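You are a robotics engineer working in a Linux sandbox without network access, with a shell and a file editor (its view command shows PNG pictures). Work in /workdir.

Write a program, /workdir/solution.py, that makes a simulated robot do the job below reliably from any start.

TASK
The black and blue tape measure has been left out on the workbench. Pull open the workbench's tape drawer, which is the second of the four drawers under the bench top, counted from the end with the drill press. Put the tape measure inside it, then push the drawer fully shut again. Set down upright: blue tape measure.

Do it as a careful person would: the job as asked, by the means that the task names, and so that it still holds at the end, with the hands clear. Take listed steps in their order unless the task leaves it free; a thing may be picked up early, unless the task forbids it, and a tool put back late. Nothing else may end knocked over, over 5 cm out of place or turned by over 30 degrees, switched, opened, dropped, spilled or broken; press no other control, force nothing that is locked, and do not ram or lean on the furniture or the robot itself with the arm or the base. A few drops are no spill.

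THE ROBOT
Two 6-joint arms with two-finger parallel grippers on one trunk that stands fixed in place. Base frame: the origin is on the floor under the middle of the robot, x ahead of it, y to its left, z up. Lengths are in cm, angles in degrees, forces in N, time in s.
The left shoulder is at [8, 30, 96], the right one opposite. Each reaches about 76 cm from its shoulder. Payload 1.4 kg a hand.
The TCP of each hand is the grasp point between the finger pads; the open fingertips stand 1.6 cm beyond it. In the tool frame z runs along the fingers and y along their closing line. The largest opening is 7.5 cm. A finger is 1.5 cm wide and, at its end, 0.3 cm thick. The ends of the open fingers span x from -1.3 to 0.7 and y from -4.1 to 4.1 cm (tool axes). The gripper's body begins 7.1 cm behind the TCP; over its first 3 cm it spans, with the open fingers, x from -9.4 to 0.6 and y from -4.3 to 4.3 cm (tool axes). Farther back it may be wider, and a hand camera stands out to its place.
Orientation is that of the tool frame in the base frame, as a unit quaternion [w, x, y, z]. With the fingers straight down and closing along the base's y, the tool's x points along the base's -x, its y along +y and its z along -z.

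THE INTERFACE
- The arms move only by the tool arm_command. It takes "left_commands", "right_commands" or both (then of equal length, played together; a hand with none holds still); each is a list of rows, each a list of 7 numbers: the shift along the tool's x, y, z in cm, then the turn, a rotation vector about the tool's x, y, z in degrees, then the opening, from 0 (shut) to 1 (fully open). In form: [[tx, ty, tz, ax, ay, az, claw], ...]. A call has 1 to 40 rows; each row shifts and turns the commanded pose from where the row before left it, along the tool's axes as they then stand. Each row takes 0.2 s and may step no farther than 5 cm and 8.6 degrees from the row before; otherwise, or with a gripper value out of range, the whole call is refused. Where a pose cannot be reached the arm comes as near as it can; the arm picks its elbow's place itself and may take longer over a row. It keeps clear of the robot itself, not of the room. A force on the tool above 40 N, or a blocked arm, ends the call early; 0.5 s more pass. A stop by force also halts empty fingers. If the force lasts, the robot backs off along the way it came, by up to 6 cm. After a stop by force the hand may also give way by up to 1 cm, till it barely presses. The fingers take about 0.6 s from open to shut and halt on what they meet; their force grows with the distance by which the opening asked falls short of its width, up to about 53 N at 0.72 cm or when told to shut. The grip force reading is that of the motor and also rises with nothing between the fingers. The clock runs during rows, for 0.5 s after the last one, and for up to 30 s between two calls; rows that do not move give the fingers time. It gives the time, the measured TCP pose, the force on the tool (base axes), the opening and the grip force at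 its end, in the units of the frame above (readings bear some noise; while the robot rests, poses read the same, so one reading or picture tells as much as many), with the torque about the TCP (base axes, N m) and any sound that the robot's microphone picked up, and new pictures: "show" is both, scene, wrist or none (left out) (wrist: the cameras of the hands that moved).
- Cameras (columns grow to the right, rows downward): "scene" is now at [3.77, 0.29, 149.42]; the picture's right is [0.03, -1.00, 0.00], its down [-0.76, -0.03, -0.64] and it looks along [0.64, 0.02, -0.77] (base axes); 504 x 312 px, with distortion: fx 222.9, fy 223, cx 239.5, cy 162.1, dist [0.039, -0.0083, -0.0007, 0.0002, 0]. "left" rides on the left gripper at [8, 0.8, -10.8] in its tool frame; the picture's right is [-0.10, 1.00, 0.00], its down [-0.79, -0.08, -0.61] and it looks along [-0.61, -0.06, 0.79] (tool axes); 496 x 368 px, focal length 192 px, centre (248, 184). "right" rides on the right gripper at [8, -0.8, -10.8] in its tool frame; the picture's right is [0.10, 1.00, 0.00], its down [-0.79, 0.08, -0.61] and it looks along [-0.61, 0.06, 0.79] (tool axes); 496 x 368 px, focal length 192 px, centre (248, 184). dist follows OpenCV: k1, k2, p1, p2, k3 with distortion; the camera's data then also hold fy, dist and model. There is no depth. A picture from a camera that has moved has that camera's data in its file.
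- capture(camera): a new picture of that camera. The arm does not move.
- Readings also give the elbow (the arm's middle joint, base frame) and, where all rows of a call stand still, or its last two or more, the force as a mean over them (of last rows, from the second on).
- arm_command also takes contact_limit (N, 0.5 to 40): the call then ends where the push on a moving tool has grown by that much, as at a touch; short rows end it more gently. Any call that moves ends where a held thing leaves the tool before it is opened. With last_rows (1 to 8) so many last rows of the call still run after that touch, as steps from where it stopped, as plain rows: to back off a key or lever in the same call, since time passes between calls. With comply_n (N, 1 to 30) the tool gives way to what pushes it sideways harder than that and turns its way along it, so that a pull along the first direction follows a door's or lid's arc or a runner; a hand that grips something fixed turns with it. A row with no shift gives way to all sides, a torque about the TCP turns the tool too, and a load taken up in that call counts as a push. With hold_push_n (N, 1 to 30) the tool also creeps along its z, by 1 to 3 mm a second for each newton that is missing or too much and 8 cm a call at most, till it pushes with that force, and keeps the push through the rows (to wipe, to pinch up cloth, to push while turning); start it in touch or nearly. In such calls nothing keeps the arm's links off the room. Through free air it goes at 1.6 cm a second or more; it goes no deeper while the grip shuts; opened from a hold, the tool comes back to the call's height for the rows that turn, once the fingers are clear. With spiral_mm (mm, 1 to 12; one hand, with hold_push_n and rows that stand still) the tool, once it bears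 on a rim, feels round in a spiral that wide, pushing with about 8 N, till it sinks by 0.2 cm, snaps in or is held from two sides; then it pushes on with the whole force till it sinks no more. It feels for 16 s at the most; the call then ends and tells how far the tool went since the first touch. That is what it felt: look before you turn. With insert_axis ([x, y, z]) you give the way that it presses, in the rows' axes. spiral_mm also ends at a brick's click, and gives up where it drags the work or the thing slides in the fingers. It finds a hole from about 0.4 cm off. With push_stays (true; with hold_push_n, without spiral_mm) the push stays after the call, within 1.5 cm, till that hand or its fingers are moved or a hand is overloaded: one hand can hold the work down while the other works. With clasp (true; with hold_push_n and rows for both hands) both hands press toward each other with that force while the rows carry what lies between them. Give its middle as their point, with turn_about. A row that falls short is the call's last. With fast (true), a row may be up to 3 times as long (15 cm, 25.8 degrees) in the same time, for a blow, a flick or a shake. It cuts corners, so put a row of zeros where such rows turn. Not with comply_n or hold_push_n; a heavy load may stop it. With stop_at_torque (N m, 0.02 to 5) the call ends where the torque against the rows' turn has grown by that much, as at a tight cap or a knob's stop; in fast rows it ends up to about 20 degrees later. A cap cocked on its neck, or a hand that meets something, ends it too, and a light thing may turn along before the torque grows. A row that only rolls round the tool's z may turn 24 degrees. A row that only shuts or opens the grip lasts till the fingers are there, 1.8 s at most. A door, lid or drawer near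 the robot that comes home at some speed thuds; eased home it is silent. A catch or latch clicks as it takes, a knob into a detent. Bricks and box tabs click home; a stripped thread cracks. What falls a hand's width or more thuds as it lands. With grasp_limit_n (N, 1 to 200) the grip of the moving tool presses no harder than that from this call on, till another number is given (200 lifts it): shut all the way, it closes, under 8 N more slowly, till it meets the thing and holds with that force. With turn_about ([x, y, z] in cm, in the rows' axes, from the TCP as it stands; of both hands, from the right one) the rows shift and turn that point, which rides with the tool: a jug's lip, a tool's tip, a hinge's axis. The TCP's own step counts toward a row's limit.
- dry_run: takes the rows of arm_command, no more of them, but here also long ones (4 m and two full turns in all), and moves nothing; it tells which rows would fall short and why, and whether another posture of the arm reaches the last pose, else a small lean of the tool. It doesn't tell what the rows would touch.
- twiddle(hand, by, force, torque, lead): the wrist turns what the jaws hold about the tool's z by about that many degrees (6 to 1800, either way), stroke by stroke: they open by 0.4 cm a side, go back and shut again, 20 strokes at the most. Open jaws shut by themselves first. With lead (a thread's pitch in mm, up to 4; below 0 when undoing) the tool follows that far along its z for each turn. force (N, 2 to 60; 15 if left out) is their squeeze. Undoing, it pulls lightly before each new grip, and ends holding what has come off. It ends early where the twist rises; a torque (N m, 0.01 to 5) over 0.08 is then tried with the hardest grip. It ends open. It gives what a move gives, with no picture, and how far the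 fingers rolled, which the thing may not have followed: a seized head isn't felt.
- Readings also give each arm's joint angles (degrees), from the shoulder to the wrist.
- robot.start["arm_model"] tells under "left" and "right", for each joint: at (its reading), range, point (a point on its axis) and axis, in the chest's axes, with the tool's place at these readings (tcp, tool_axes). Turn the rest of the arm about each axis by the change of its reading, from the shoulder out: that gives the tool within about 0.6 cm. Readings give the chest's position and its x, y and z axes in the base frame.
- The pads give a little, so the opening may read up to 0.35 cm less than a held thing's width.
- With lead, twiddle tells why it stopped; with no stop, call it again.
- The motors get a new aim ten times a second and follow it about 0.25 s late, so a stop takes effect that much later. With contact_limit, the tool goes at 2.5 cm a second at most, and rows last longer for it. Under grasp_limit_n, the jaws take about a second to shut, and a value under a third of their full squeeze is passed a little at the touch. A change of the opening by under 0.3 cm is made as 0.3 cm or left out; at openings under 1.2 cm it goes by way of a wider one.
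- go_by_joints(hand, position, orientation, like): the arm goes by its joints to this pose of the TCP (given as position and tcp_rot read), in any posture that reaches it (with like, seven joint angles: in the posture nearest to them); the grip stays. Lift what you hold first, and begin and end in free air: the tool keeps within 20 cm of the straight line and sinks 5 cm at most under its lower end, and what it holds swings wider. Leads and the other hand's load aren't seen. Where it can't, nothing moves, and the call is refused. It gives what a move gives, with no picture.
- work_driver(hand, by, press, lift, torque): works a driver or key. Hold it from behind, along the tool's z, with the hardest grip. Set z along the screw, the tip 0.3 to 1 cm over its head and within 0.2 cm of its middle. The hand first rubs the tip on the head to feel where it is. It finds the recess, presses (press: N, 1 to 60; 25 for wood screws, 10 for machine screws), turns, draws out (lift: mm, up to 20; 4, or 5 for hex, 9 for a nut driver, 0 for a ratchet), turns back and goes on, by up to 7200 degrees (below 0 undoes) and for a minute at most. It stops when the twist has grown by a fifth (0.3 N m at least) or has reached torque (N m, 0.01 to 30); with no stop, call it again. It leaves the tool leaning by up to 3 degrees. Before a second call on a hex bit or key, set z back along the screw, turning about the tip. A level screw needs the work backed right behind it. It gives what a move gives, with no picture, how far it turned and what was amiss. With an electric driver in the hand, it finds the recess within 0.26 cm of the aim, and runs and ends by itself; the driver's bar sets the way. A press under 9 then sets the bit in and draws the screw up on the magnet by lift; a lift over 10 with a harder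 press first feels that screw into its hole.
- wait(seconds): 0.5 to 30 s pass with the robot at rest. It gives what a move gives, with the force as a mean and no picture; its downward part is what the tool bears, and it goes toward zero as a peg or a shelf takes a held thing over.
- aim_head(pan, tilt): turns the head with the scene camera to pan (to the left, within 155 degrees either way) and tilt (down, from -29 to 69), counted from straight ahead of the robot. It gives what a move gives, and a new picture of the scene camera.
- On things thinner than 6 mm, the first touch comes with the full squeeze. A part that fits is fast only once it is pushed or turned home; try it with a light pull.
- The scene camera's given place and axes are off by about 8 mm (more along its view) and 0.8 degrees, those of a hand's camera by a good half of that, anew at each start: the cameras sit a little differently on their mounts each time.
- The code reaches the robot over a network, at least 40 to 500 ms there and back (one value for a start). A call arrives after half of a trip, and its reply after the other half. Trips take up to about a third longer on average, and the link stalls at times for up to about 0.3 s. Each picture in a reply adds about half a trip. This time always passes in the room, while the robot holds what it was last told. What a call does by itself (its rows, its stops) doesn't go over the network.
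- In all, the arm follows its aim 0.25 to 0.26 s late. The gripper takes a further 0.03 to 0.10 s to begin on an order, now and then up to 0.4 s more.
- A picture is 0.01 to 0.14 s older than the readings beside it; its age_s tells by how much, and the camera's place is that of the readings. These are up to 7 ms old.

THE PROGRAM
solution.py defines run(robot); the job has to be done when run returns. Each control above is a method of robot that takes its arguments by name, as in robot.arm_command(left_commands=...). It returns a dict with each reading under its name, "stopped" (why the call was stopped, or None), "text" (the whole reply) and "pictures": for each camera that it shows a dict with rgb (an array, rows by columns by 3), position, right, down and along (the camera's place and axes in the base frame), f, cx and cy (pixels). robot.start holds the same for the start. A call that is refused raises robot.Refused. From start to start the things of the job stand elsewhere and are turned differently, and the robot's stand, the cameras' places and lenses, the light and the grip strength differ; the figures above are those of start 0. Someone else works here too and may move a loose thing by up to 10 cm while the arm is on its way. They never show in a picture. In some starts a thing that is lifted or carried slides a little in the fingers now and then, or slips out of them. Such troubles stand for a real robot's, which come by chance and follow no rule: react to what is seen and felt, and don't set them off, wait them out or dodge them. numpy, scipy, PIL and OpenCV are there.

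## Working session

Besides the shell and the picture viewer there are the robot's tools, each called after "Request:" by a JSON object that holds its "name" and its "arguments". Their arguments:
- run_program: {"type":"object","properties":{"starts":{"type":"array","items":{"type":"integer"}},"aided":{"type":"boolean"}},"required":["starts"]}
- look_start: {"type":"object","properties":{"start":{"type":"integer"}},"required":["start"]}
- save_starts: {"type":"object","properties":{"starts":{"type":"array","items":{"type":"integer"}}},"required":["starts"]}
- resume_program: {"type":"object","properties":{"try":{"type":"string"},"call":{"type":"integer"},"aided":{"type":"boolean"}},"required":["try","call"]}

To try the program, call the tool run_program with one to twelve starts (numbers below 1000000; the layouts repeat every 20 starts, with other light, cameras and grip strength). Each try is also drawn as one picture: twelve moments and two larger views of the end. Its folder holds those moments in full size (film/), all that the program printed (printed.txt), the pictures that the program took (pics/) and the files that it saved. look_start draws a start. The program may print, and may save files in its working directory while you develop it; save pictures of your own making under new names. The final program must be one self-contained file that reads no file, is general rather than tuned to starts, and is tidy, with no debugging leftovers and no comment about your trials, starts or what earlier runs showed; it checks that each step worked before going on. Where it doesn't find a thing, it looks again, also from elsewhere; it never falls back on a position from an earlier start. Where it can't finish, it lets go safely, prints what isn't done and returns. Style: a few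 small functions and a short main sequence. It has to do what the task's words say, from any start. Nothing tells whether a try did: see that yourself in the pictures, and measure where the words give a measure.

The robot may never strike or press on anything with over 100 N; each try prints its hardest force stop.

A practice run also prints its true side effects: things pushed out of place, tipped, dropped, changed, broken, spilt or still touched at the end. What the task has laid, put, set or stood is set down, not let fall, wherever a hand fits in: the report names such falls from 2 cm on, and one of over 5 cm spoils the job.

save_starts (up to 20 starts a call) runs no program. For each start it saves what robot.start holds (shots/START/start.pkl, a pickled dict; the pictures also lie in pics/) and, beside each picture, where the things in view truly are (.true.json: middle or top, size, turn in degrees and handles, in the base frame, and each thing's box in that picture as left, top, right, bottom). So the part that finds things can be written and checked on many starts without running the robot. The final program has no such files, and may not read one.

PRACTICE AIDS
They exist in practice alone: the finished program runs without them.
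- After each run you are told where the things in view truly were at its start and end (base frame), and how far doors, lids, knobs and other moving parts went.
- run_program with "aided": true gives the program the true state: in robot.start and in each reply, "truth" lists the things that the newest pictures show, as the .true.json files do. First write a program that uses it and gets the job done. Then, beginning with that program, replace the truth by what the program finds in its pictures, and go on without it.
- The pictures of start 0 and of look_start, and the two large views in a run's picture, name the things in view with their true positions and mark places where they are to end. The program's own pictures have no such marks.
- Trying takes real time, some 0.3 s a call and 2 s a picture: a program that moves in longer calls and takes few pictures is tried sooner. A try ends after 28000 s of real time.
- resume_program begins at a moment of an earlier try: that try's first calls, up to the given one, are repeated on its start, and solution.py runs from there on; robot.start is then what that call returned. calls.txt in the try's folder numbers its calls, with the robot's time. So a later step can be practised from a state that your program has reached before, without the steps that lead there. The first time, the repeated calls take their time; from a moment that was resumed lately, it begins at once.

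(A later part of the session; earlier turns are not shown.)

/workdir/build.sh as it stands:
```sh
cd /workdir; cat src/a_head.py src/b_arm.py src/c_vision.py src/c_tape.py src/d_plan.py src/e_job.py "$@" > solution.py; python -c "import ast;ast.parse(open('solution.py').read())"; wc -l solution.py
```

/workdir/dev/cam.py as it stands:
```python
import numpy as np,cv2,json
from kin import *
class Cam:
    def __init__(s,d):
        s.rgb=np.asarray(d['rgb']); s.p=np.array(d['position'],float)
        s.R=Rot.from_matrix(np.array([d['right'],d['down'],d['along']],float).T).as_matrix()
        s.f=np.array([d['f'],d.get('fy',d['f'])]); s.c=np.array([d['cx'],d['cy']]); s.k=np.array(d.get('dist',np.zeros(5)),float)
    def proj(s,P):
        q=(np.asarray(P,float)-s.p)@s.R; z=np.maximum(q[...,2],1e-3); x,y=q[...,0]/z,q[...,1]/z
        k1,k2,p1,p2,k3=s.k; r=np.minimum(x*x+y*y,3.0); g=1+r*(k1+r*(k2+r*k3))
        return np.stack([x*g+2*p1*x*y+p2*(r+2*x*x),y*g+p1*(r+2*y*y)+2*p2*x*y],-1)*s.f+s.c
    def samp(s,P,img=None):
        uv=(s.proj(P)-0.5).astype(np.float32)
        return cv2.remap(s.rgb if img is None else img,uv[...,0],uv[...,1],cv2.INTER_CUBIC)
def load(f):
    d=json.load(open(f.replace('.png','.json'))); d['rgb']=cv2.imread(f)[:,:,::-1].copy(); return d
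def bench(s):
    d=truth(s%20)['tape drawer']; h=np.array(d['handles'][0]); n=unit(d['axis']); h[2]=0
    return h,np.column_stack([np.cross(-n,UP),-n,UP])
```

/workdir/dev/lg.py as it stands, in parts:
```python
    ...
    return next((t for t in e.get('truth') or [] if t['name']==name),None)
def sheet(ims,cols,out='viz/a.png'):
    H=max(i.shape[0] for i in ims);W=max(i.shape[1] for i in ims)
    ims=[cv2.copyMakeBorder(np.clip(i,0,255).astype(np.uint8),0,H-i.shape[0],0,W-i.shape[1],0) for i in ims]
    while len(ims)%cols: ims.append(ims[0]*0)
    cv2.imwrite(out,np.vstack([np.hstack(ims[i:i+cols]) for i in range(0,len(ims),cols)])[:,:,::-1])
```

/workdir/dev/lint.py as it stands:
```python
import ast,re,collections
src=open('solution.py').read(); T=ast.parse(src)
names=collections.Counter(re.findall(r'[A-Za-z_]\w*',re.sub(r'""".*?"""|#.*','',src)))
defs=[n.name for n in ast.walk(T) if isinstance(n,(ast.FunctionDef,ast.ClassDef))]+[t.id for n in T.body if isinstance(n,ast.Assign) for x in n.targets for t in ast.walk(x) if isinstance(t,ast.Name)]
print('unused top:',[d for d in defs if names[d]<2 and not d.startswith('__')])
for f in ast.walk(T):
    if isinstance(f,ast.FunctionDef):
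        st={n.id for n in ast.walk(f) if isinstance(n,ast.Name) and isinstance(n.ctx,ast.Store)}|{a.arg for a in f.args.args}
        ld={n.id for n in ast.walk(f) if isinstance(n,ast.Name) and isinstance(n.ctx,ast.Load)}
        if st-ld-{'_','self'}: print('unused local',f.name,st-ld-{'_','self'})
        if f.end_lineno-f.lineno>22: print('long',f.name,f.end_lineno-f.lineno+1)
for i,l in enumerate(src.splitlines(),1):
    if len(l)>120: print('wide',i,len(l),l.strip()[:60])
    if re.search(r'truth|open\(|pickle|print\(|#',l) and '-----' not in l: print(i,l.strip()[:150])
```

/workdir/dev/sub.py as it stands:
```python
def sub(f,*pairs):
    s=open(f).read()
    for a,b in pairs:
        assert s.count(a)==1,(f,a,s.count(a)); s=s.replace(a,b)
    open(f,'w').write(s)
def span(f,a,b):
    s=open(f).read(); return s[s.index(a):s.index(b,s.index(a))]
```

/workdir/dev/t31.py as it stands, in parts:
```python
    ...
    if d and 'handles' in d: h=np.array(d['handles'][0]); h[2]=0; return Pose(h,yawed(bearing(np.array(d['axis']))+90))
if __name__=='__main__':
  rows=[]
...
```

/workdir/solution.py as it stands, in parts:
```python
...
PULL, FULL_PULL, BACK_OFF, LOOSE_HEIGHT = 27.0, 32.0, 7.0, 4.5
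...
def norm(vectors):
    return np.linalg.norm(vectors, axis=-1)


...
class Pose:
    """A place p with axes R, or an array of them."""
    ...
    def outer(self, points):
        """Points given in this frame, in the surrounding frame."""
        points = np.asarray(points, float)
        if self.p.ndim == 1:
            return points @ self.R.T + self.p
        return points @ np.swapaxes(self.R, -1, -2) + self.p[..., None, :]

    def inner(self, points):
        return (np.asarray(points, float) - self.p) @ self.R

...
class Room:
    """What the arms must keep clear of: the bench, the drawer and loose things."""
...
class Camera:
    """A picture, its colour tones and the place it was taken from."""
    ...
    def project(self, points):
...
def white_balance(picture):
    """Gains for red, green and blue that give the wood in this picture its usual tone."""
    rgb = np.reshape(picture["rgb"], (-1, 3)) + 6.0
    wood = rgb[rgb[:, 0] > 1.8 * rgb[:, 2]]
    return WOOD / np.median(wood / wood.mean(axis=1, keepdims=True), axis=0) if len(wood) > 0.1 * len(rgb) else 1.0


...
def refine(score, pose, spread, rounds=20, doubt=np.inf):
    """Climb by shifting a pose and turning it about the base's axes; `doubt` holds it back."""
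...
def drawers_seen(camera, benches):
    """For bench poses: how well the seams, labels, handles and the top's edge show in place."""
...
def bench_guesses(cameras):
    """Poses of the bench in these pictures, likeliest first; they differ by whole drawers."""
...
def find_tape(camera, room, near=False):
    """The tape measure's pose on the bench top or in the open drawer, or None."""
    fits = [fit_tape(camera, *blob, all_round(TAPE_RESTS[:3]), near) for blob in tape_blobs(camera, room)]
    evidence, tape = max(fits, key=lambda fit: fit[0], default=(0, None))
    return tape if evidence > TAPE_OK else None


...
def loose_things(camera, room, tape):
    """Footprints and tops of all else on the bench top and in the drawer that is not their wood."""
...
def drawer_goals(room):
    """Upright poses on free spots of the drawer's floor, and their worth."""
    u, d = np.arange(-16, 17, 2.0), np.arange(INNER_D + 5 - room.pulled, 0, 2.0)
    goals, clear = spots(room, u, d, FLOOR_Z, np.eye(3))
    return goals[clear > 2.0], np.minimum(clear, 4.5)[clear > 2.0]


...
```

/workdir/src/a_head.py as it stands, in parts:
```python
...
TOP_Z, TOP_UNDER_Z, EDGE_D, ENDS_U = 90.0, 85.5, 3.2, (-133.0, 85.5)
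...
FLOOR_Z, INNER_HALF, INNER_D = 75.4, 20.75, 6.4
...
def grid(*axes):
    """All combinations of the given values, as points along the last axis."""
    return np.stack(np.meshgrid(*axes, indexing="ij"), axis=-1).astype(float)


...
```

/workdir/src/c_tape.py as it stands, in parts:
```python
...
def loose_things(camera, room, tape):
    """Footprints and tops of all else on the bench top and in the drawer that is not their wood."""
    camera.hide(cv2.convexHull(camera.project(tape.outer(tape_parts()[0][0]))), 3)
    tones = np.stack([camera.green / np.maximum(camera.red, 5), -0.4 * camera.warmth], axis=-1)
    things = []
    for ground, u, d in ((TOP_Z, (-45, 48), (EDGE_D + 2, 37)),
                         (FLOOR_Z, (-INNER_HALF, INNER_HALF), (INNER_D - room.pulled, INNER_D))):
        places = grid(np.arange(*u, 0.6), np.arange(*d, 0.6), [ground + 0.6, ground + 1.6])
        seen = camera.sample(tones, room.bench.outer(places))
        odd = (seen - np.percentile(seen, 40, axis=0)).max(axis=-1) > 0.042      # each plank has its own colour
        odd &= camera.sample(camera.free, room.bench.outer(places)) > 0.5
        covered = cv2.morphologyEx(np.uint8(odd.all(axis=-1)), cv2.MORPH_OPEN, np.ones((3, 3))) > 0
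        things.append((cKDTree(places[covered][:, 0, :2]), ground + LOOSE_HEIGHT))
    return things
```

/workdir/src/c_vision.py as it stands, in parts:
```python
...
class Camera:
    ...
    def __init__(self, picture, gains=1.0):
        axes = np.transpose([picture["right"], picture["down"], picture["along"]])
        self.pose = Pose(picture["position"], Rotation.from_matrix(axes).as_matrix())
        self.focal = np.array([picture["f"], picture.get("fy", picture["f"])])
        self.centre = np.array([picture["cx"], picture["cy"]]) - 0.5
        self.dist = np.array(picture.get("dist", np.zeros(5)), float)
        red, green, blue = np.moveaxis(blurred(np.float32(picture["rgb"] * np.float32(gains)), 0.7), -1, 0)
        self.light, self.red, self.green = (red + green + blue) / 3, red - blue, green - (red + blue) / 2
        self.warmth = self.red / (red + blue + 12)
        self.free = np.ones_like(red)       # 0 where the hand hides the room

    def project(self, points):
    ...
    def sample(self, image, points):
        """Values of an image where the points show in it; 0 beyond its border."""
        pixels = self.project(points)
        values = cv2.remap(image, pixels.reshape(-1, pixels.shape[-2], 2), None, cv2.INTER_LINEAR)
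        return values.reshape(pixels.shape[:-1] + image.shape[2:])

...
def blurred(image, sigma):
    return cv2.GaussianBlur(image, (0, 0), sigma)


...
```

```bash
cd /workdir && cat > dev/sheet.py <<'E'
import glob,json,sys,numpy as np,cv2
from PIL import Image
sys.path.insert(0,'.')
import solution as S
tiles=[]
for d in sorted(glob.glob('runs/035*')+glob.glob('runs/036*')):
    f=sorted(glob.glob(d+'/pics/*_scene.png'))[-1]; rgb=np.array(Image.open(f).convert('RGB'))
    # crop round the bluest dark blob in the lower middle of the picture
    x=rgb.astype(np.float32); blue=cv2.GaussianBlur(np.clip(x[...,2]-x[...,0]+12,0,40),(0,0),4)
    m=np.zeros_like(blue); m[150:260,200:345]=1; r,c=np.unravel_index(np.argmax(blue*m),m.shape)
    t=cv2.resize(rgb[r-30:r+30,c-36:c+36],(252,210),interpolation=cv2.INTER_CUBIC); t=np.uint8(255*(t/255)**.75)
    cv2.putText(t,d[-3:],(4,16),0,.55,(255,255,0),2); tiles.append(t)
Image.fromarray(np.vstack([np.hstack(tiles[i:i+6]) for i in range(0,24,6)])).save('viz/final_sheet.png')
E
python dev/sheet.py; cmp solution.py final_v1.py && cmp solution.py runs/036_start275/solution.py && echo same; sed -n 40,60p runs/035_start200/calls.txt | cut -c1-220; cat runs/03[56]*/printed.txt | sort | uniq -c
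```

```text
same
40 66.4 s arm_command
41 68.0 s arm_command
42 73.0 s arm_command
43 74.5 s arm_command
44 76.2 s arm_command
45 77.8 s arm_command
46 79.4 s arm_command
47 81.0 s arm_command
48 82.8 s arm_command
49 84.6 s arm_command
50 86.2 s arm_command
51 87.6 s arm_command
52 89.0 s arm_command
53 90.6 s arm_command
54 92.2 s arm_command
55 94.0 s arm_command
56 100.4 s arm_command
57 101.5 s aim_head
58 107.8 s arm_command
59 108.6 s arm_command
60 108.7 s capture
     24 Done: the tape measure stands in the shut drawer.
```

View /workdir/viz/final_sheet.png

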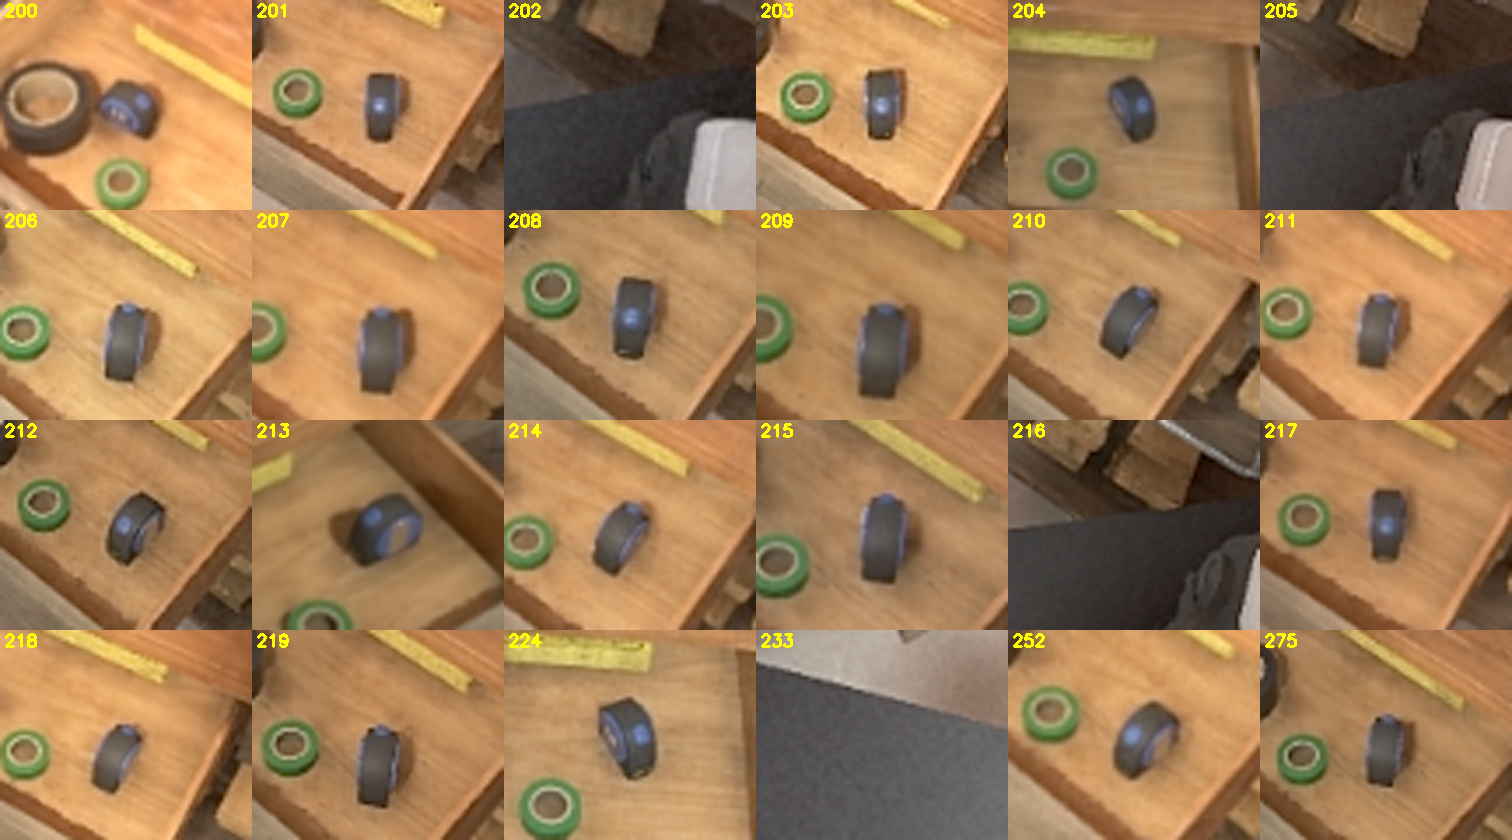

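```bash
cd /workdir && cat > dev/sheet2.py <<'E'
import glob,numpy as np,cv2
from PIL import Image
tiles=[]
for n,k in ((202,-1),(205,-1),(216,-1),(233,-1),(200,-2),(200,-1)):
    d=glob.glob('runs/03[56]_start%d'%n)[0]; f=sorted(glob.glob(d+'/pics/*_scene.png'))[k]; rgb=np.array(Image.open(f).convert('RGB'))
    t=cv2.resize(rgb[85:245,160:330],(510,480),interpolation=cv2.INTER_CUBIC); cv2.putText(t,'%d %s'%(n,f[-13:-10]),(4,20),0,.7,(255,255,0),2); tiles.append(t)
Image.fromarray(np.vstack([np.hstack(tiles[:3]),np.hstack(tiles[3:])])).save('viz/final_sheet2.png')
E
python dev/sheet2.py
```

```text
(no output)
```

View /workdir/viz/final_sheet2.png

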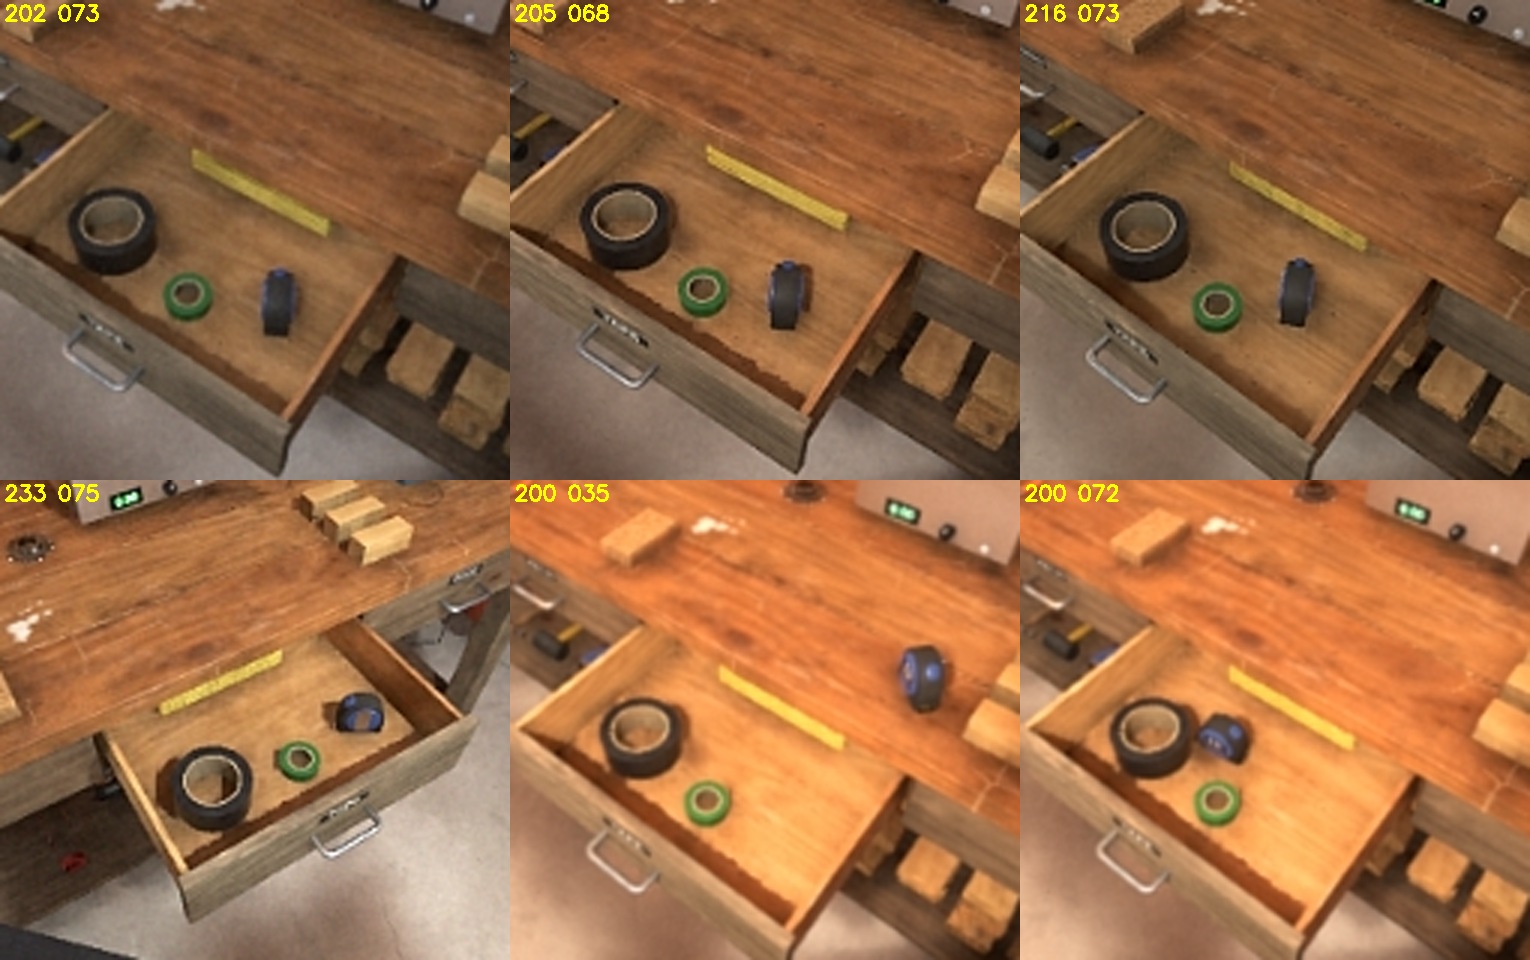

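```bash
cd /workdir && cat runs/035_start200/pics/035_scene.json | head -c 600; echo; cat dev/env.py | head -40; cat > dev/t46.py <<'E'
import glob,json,sys,numpy as np,cv2
from PIL import Image
sys.path.insert(0,'.')
from solution import *
def pic(f):
    J=json.load(open(f[:-4]+'.json')); J['rgb']=np.array(Image.open(f).convert('RGB')); return J
for d in sorted(glob.glob('runs/035*')+glob.glob('runs/036*')):
    f=sorted(glob.glob(d+'/pics/*_scene.png'))[-2]; r=np.array(Image.open(f).convert('RGB'))[150:220,200:300]
    print(d[-3:],'%.2f'%(r[...,0]>245).mean(),np.percentile(r[...,0],90),end=' | ')
E
python dev/t46.py
```

```text
{"position": [3.49, -1.02, 149.13], "right": [-0.1253, -0.9921, 0.0], "down": [-0.7817, 0.0987, -0.6158], "along": [0.611, -0.0772, -0.7879], "f": 205.6, "cx": 239.5, "cy": 162.1, "fy": 205.6, "dist": [0.039, -0.0083, -0.0007, 0.0002, 0], "model": "radial", "age_s": 0.031}
import sys,time; sys.path.insert(0,'dev')
from lg import *
import cam as dcam
exec(''.join(open('src/'+f).read() for f in __import__('os').environ.get('SRC','a_head.py b_arm.py c_vision.py c_tape.py d_plan.py').split()))
def startof(s): return pickle.load(open(f'shots/{s}/start.pkl','rb'))
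def toolof(S,side):
    w,x,y,z=S[side+'_tcp_rot']; return Pose(S[side+'_position'],Rotation.from_quat([x,y,z,w]).as_matrix())
200 0.41 255.0 | 201 0.00 221.0 | 202 0.00 162.0 | 203 0.02 234.0 | 204 0.00 155.0 | 205 0.00 183.0 | 206 0.01 232.0 | 207 0.00 224.0 | 208 0.00 186.0 | 209 0.00 179.0 | 210 0.00 188.0 | 211 0.00 227.0 | 212 0.00 179.0 | 213 0.00 159.0 | 214 0.00 207.0 | 215 0.00 176.0 | 216 0.00 170.0 | 217 0.00 187.0 | 218 0.01 229.0 | 219 0.00 185.0 | 224 0.00 196.0 | 233 0.01 218.0 | 252 0.00 216.0 | 275 0.00 170.0 | 
```

```bash
cd /workdir && cat > dev/t47.py <<'E'
import glob,json,sys,re,numpy as np,cv2
from PIL import Image
sys.path.insert(0,'.')
from solution import *
def pic(f,gain=1.0):
    J=json.load(open(f[:-4]+'.json')); J['rgb']=np.uint8(np.clip(np.array(Image.open(f).convert('RGB'))*gain,0,255)); return J
def scene(d,gain=1.0):
    fs=sorted(glob.glob(d+'/pics/*_scene.png')); wb=white_balance(pic(fs[0],gain))
    gs=bench_guesses([Camera(pic(f,gain),wb) for f in fs[1:4]]); c=Camera(pic(fs[4],gain),wb)
    B=refine(lambda b: drawers_seen(c,b),gs[0],[1.2,1.2,0,0,0,1],16)[1]; room=Room(B,26.5); P=pic(fs[5],gain); c=Camera(P,wb)
    T=find_tape(c,room)
    if T is None: print(d,gain,'no tape'); T=B@Pose([12,10,93.3],np.eye(3))
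    room.loose=loose_things(c,room,T); return P,c,room,T
def tile(d,gain):
    P,c,room,T=scene(d,gain); im=cv2.resize(P['rgb'],None,fx=2,fy=2,interpolation=cv2.INTER_CUBIC)
    for t,z in room.loose:
        if len(t.data):
            px=np.int32(2*c.project(room.bench.outer(np.column_stack([t.data,np.full(len(t.data),z-LOOSE_HEIGHT+.6)])))+1).clip(0,[1007,623]); im[px[:,1],px[:,0]]=0,255,255
    im=im[100:480,250:750].copy(); cv2.putText(im,'%s x%.2f goals %d'%(d[-3:],gain,len(drawer_goals(room)[1])),(4,20),0,.6,(255,255,255),2); return im
if __name__=='__main__':
    A=[a.split(':') for a in sys.argv[1:]]; tiles=[tile(glob.glob('runs/03[56]_start'+n)[0],float(g)) for n,g in A]
    Image.fromarray(np.vstack([np.hstack(tiles[i:i+3]) for i in range(0,len(tiles),3)])).save('viz/a.png')
E
python dev/t47.py 200:1 200:1.12 203:1 203:1.25 233:1.35 224:1.45
python - <<'E'
import glob,numpy as np
from PIL import Image
v=[]
for f in glob.glob('/workdir/shots/*/pics/000_scene.png')+glob.glob('/workdir/runs/*/pics/000_scene.png'):
    r=np.array(Image.open(f).convert('RGB')).reshape(-1,3).astype(float); w=r[r[:,0]>1.8*r[:,2]+5]
    v.append((round(np.percentile(w[:,1],75)),round((w[:,0]>248).mean(),2),f.split('/')[3].split('start')[-1]))
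v=sorted({x[2]:x for x in v}.values()); print(len(v),v[:5],v[-10:])
E
```

```text
106 [(71, np.float64(0.0), '136'), (77, np.float64(0.0), '106'), (79, np.float64(0.0), '134'), (81, np.float64(0.0), '209'), (81, np.float64(0.0), '275')] [(121, np.float64(0.0), '5'), (123, np.float64(0.09), '200'), (124, np.float64(0.0), '26'), (125, np.float64(0.0), '125'), (126, np.float64(0.06), '211'), (128, np.float64(0.07), '112'), (133, np.float64(0.02), '107'), (139, np.float64(0.14), '33'), (142, np.float64(0.07), '121'), (146, np.float64(0.08), '233')]
```

View /workdir/viz/a.png

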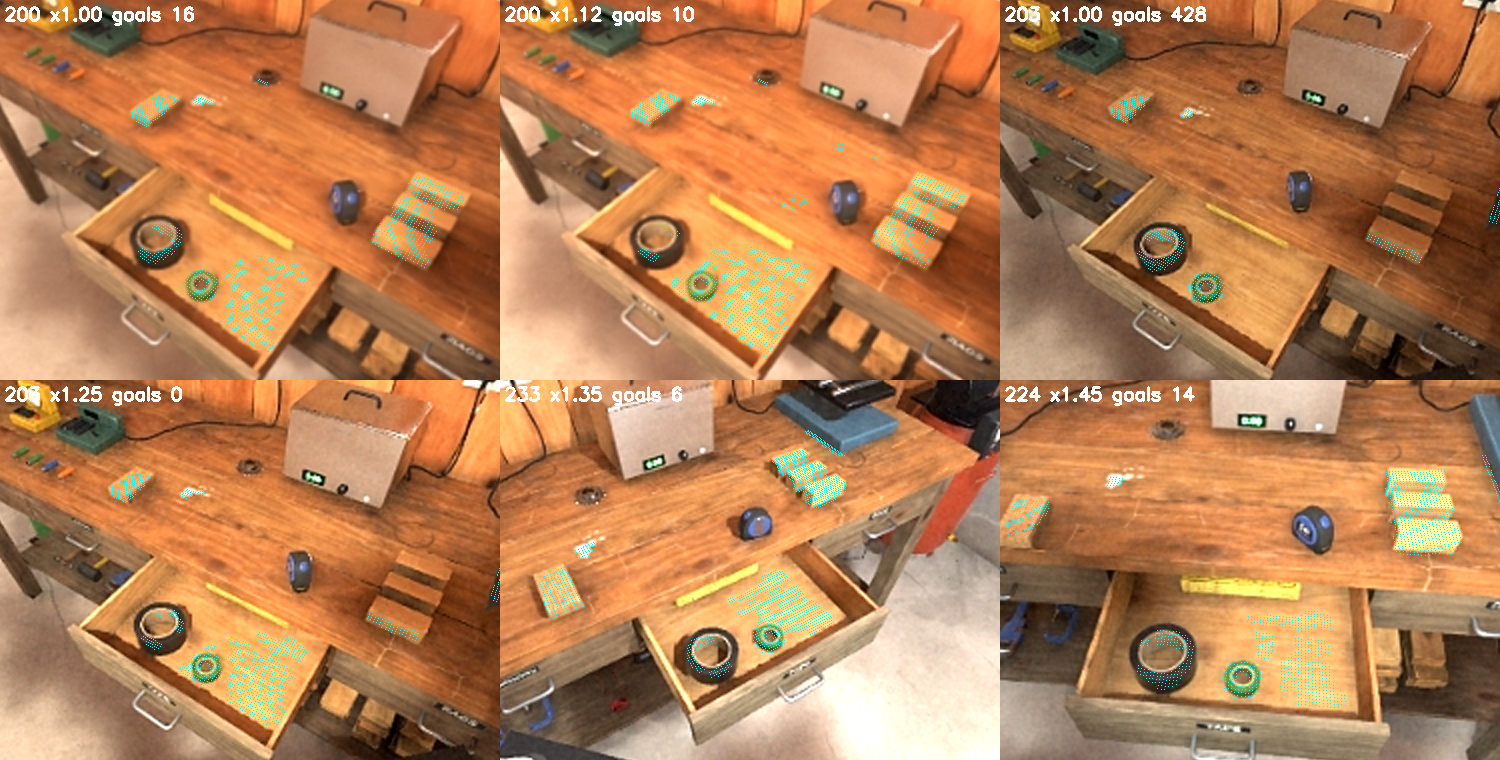

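```bash
cd /workdir && cat > /tmp/e4.py <<'E'
exec(open('dev/sub.py').read())
sub('src/c_vision.py',("""        self.free = np.ones_like(red)       # 0 where the hand hides the room
""","""        self.glare = np.minimum(2 * blurred(np.float32(picture["rgb"][..., 0] > 245), 1.0), 1)
        self.free = np.ones_like(red)       # 0 where the hand hides the room
"""))
sub('src/c_tape.py',("""    tones = np.stack([camera.green / np.maximum(camera.red, 5), -0.4 * camera.warmth], axis=-1)
    things = []
    for ground, u, d in ((TOP_Z, (-45, 48), (EDGE_D + 2, 37)),
                         (FLOOR_Z, (-INNER_HALF, INNER_HALF), (INNER_D - room.pulled, INNER_D))):
        places = grid(np.arange(*u, 0.6), np.arange(*d, 0.6), [ground + 0.6, ground + 1.6])
        seen = camera.sample(tones, room.bench.outer(places))
        odd = (seen - np.percentile(seen, 40, axis=0)).max(axis=-1) > 0.042      # each plank has its own colour
        odd &= camera.sample(camera.free, room.bench.outer(places)) > 0.5
""","""    tones = np.dstack([camera.green / np.maximum(camera.red, 5), -0.4 * camera.warmth, -0.05 * np.log(camera.light + 5)])
    things = []
    for ground, u, d, fading in ((TOP_Z, (-45, 48), (EDGE_D + 2, 37), 0.04),
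                                 (FLOOR_Z, (-INNER_HALF, INNER_HALF), (INNER_D - room.pulled, INNER_D), 0.3)):
        places = grid(np.arange(*u, 0.6), np.arange(*d, 0.6), [ground + 0.6, ground + 1.6])
        seen, glare, free = (camera.sample(image, room.bench.outer(places)) for image in (tones, camera.glare, camera.free))
        excess = (seen - np.percentile(seen, 40, axis=0)).max(axis=-1)      # each plank has its own colour
        odd = (excess > 0.042 + fading * glare) & (free > 0.5)              # overexposed wood fades
"""))
E
python /tmp/e4.py && sh build.sh && python dev/t47.py 200:1 200:1.2 203:1 203:1.25 233:1.35 224:1.45 202:1 213:1 204:1
```

```text
1297 solution.py
```

View /workdir/viz/a.png

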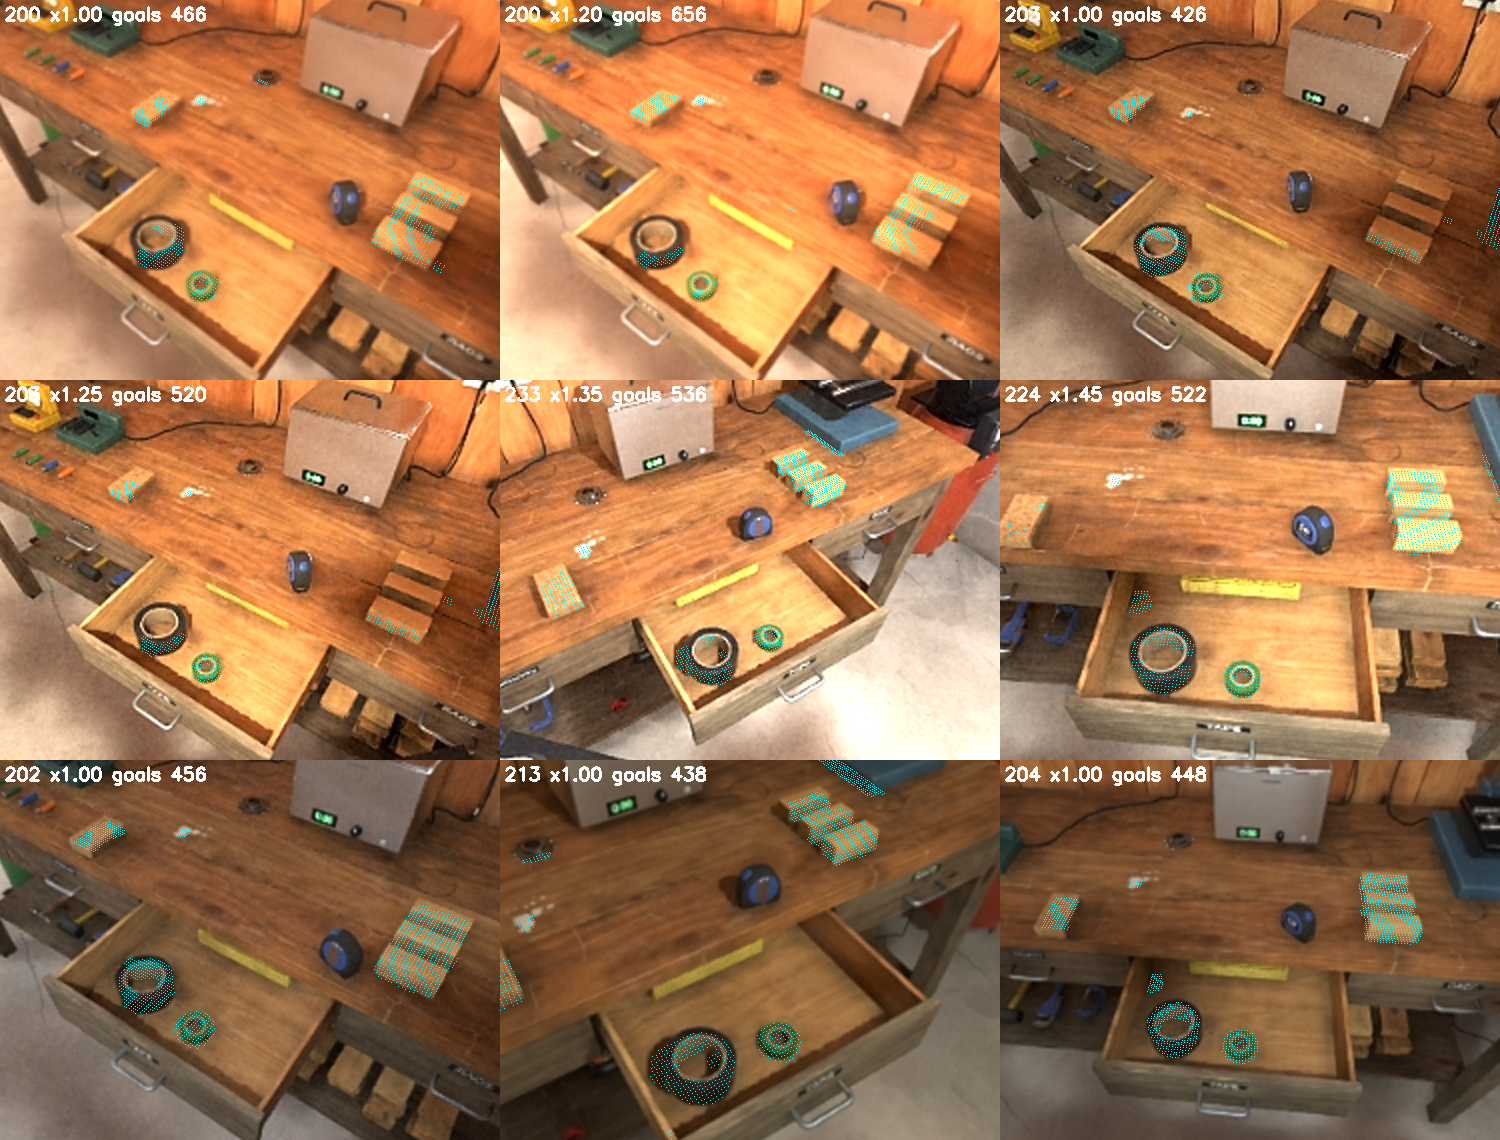

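```bash
cd /workdir && cat > dev/t48.py <<'E'
exec(open('dev/t47.py').read().split("if __name__")[0])
import solution,inspect
from multiprocessing import Pool
ns=dict(vars(solution)); exec(inspect.getsource(loose_things).replace('-0.05 * np.log','-0.0 * np.log'),ns)
def one(d):
    out=[d.split('start')[1]]; ref=None
    for g in (1.0,0.7,1.25):
        try: P,c,room,T=scene(d,g)
        except Exception as e: out.append('ERR '+repr(e)[:30]); continue
        if ref is None: ref=room.bench.p,T
        s=''
        for f in (loose_things,ns['loose_things']):
            room.loose=f(c,room,T); G,w=drawer_goals(room); u=room.bench.inner(G.p)[:,0]
            s+=' %d/%.0f'%(np.sum((w>4)&(u>5)),min(room.loose[0][0].query(room.bench.inner(T.p)[:2])[0],99))
        out.append(s+(' BENCH' if norm(room.bench.p-ref[0])>1.5 else '')+(' TAPE' if norm(T.p-ref[1].p)>1.2 else ''))
    return ' |'.join(out)
D=sorted(sum([glob.glob('runs/%s*'%r) for r in ('020','023','033','035','036')],[]))
for r in Pool(2).imap(one,D): print(r,flush=True)
E
time OMP_NUM_THREADS=1 python dev/t48.py
```

```text
21 | 94/12 94/12 | 94/12 94/12 | 94/12 94/12
22 | 112/6 112/6 | 112/6 112/6 | 112/6 112/6
23 | 68/16 68/16 | 68/16 68/16 | 68/16 68/16
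24 | 50/14 50/14 | 50/14 50/14 | 54/14 54/14
25 | 116/7 116/7 | 116/7 116/7 | 116/7 116/7
26 | 286/9 286/9 | 286/9 286/9 | 318/9 318/9
27 | 96/15 96/15 | 100/15 100/15 | 100/15 100/15
28 | 100/8 100/8 | 100/8 100/8 | 104/8 104/8
30 | 80/11 80/11 | 80/11 80/11 | 80/11 80/11
31 | 102/7 102/7 | 102/7 102/7 | 104/7 104/7
33 | 82/17 82/17 | 82/17 82/17 | 114/17 114/17
34 | 104/23 104/23 | 104/23 104/23 | 104/23 104/23
26 | 100/9 100/9 | 100/9 100/9 | 104/9 104/9
29 | 94/17 94/17 | 94/17 94/17 | 94/17 94/17
32 | 102/4 102/4 | 102/4 102/4 | 102/4 102/4
35 | 94/14 94/14 | 94/14 94/14 | 112/14 112/14
36 | 92/20 92/20 | 92/20 92/20 | 92/20 92/20
37 | 94/17 94/17 | 94/17 94/17 | 94/17 94/17
38 | 94/11 94/11 | 60/11 60/11 | 104/11 104/11
39 | 92/7 92/7 | 92/7 92/7 | 98/7 98/7
40 | 94/7 94/7 | 94/7 94/7 | 100/7 100/7
41 | 100/12 100/12 | 100/12 100/12 | 104/12 104/12
44 | 50/14 50/14 | 50/14 50/14 | 50/14 50/14
49 | 94/16 94/16 | 94/16 94/16 | 94/16 94/16
1 | 54/12 54/12 | 54/12 54/12 | 56/12 56/12
13 | 34/18 34/18 | 34/18 34/18 | 34/18 34/18
17 | 68/18 68/18 | 68/18 68/18 | 70/18 70/18
24 | 40/14 40/14 | 40/14 40/14 | 50/14 50/14
27 | 56/15 56/15 | 56/15 56/15 | 56/15 56/15
34 | 64/23 64/23 | 64/23 64/23 | 68/23 68/23
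39 | 56/7 56/7 | 64/7 64/7 | 56/7 56/7
6 | 56/9 56/9 | 58/9 58/9 | 60/9 60/9
8 | 56/8 56/8 | 56/8 56/8 | 56/8 56/8
9 | 54/17 54/17 | 54/17 54/17 | 54/17 54/17
200 | 56/7 56/7 | 0/7 0/7 | 0/7 0/7
201 | 68/12 68/12 | 68/12 68/12 | 82/12 82/12
202 | 56/6 56/6 | 56/6 56/6 | 56/6 56/6
203 | 50/16 50/16 | 50/16 50/16 | 58/16 58/16
204 | 54/14 54/14 | 54/14 54/14 | 54/14 54/14
205 | 56/7 56/7 | 56/7 56/7 | 56/7 56/7
206 | 54/9 54/9 | 54/9 54/9 | 60/9 60/9
207 | 52/14 52/14 | 52/14 52/14 | 54/14 54/14
208 | 56/8 56/8 | 56/8 56/8 | 56/8 56/8
209 | 52/16 52/16 | 54/16 54/16 | 52/16 52/16
210 | 48/11 48/11 | 48/11 48/11 | 48/11 48/11
211 | 56/7 56/7 | 56/7 56/7 | 68/7 68/7
212 | 54/4 54/4 | 54/4 54/4 | 54/4 54/4
213 | 52/17 52/17 | 52/17 52/17 | 52/17 52/17
214 | 52/22 52/22 | 52/22 52/22 | 52/22 52/22
215 | 56/15 56/15 | 56/15 56/15 | 56/15 56/15
216 | 54/21 54/21 | 56/21 56/21 | 54/21 54/21
217 | 28/18 28/18 | 28/18 28/18 | 28/18 28/18
218 | 56/11 56/11 | 56/11 56/11 | 70/12 70/12
219 | 56/7 56/7 | 56/7 56/7 | 56/7 56/7
224 | 68/14 68/14 | 68/14 68/14 | 68/14 68/14
233 | 48/17 48/17 | 48/17 48/17 | 74/17 74/17
252 | 52/3 52/3 | 52/4 52/4 | 52/3 52/3
275 | 52/15 52/15 | 52/15 52/15 | 52/15 52/15
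real	1m53.722s
user	3m29.355s
sys	0m14.527s
```

```bash
cd /workdir && cat > /tmp/e5.py <<'E'
exec(open('dev/sub.py').read())
sub('src/c_tape.py',("np.dstack([camera.green / np.maximum(camera.red, 5), -0.4 * camera.warmth, -0.05 * np.log(camera.light + 5)])","np.stack([camera.green / np.maximum(camera.red, 5), -0.4 * camera.warmth], axis=-1)"),
("(INNER_D - room.pulled, INNER_D), 0.3)):","(INNER_D - room.pulled, INNER_D), 0.8)):"),
("""        seen, glare, free = (camera.sample(image, room.bench.outer(places)) for image in (tones, camera.glare, camera.free))
""","""        where = room.bench.outer(places)
        seen, glare, free = (camera.sample(image, where) for image in (tones, camera.glare, camera.free))
"""))
E
python /tmp/e5.py && sh build.sh && python dev/lint.py | grep -E '^(unused|wide|long)'; sed -n '/^def loose_things/,/return things/p' solution.py; python dev/t47.py 200:1 200:1.25 203:1 203:1.25 233:1.35 224:1.45; cp solution.py final_v2.py
```

```text
1298 solution.py
unused top: ['run']
long find_handle 25
long take_tape 26
def loose_things(camera, room, tape):
    """Footprints and tops of all else on the bench top and in the drawer that is not their wood."""
    camera.hide(cv2.convexHull(camera.project(tape.outer(tape_parts()[0][0]))), 3)
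    tones = np.stack([camera.green / np.maximum(camera.red, 5), -0.4 * camera.warmth], axis=-1)
    things = []
    for ground, u, d, fading in ((TOP_Z, (-45, 48), (EDGE_D + 2, 37), 0.04),
                                 (FLOOR_Z, (-INNER_HALF, INNER_HALF), (INNER_D - room.pulled, INNER_D), 0.8)):
        places = grid(np.arange(*u, 0.6), np.arange(*d, 0.6), [ground + 0.6, ground + 1.6])
        where = room.bench.outer(places)
        seen, glare, free = (camera.sample(image, where) for image in (tones, camera.glare, camera.free))
        excess = (seen - np.percentile(seen, 40, axis=0)).max(axis=-1)      # each plank has its own colour
        odd = (excess > 0.042 + fading * glare) & (free > 0.5)              # overexposed wood fades
        covered = cv2.morphologyEx(np.uint8(odd.all(axis=-1)), cv2.MORPH_OPEN, np.ones((3, 3))) > 0
        things.append((cKDTree(places[covered][:, 0, :2]), ground + LOOSE_HEIGHT))
    return things
```

View /workdir/viz/a.png

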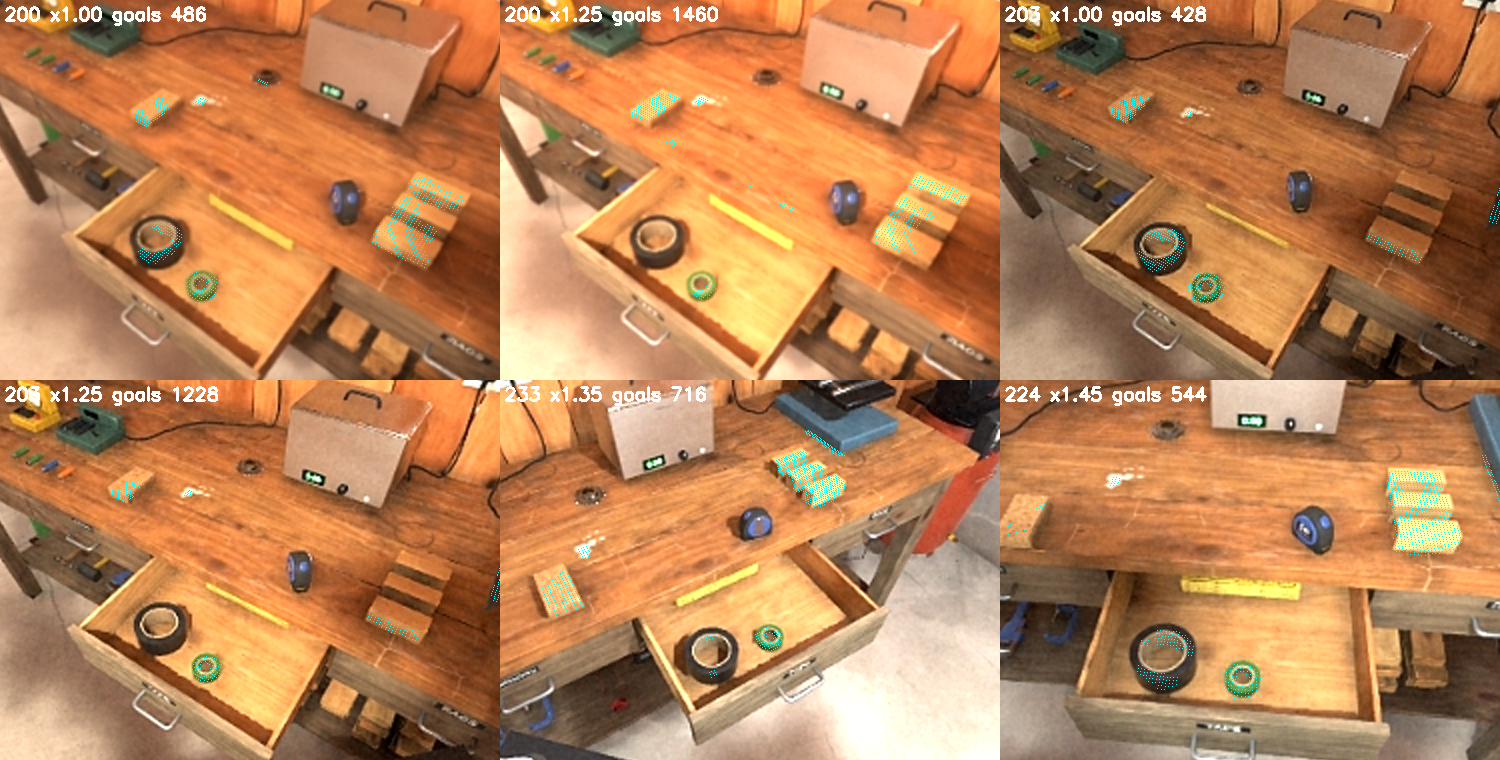

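```bash
cd /workdir && cat > /tmp/e6.py <<'E'
exec(open('dev/sub.py').read())
sub('src/c_tape.py',("""    tones = np.stack([camera.green / np.maximum(camera.red, 5), -0.4 * camera.warmth], axis=-1)
""","""    green, grey, dark = camera.green / np.maximum(camera.red, 5), -camera.warmth, -np.log(camera.light + 5)
    tones = np.stack([green, 0.4 * grey, 0.05 * dark], axis=-1)
"""),("(INNER_D - room.pulled, INNER_D), 0.8)):","(INNER_D - room.pulled, INNER_D), 0.5)):"))
E
python /tmp/e6.py && sh build.sh && python dev/lint.py | grep -E '^(unused|wide|long)'; python dev/t47.py 200:1 200:1.25 203:1 203:1.25 233:1.35 224:1.45; cp solution.py final_v2.py
```

```text
1299 solution.py
unused top: ['run']
long find_handle 25
long take_tape 26
```

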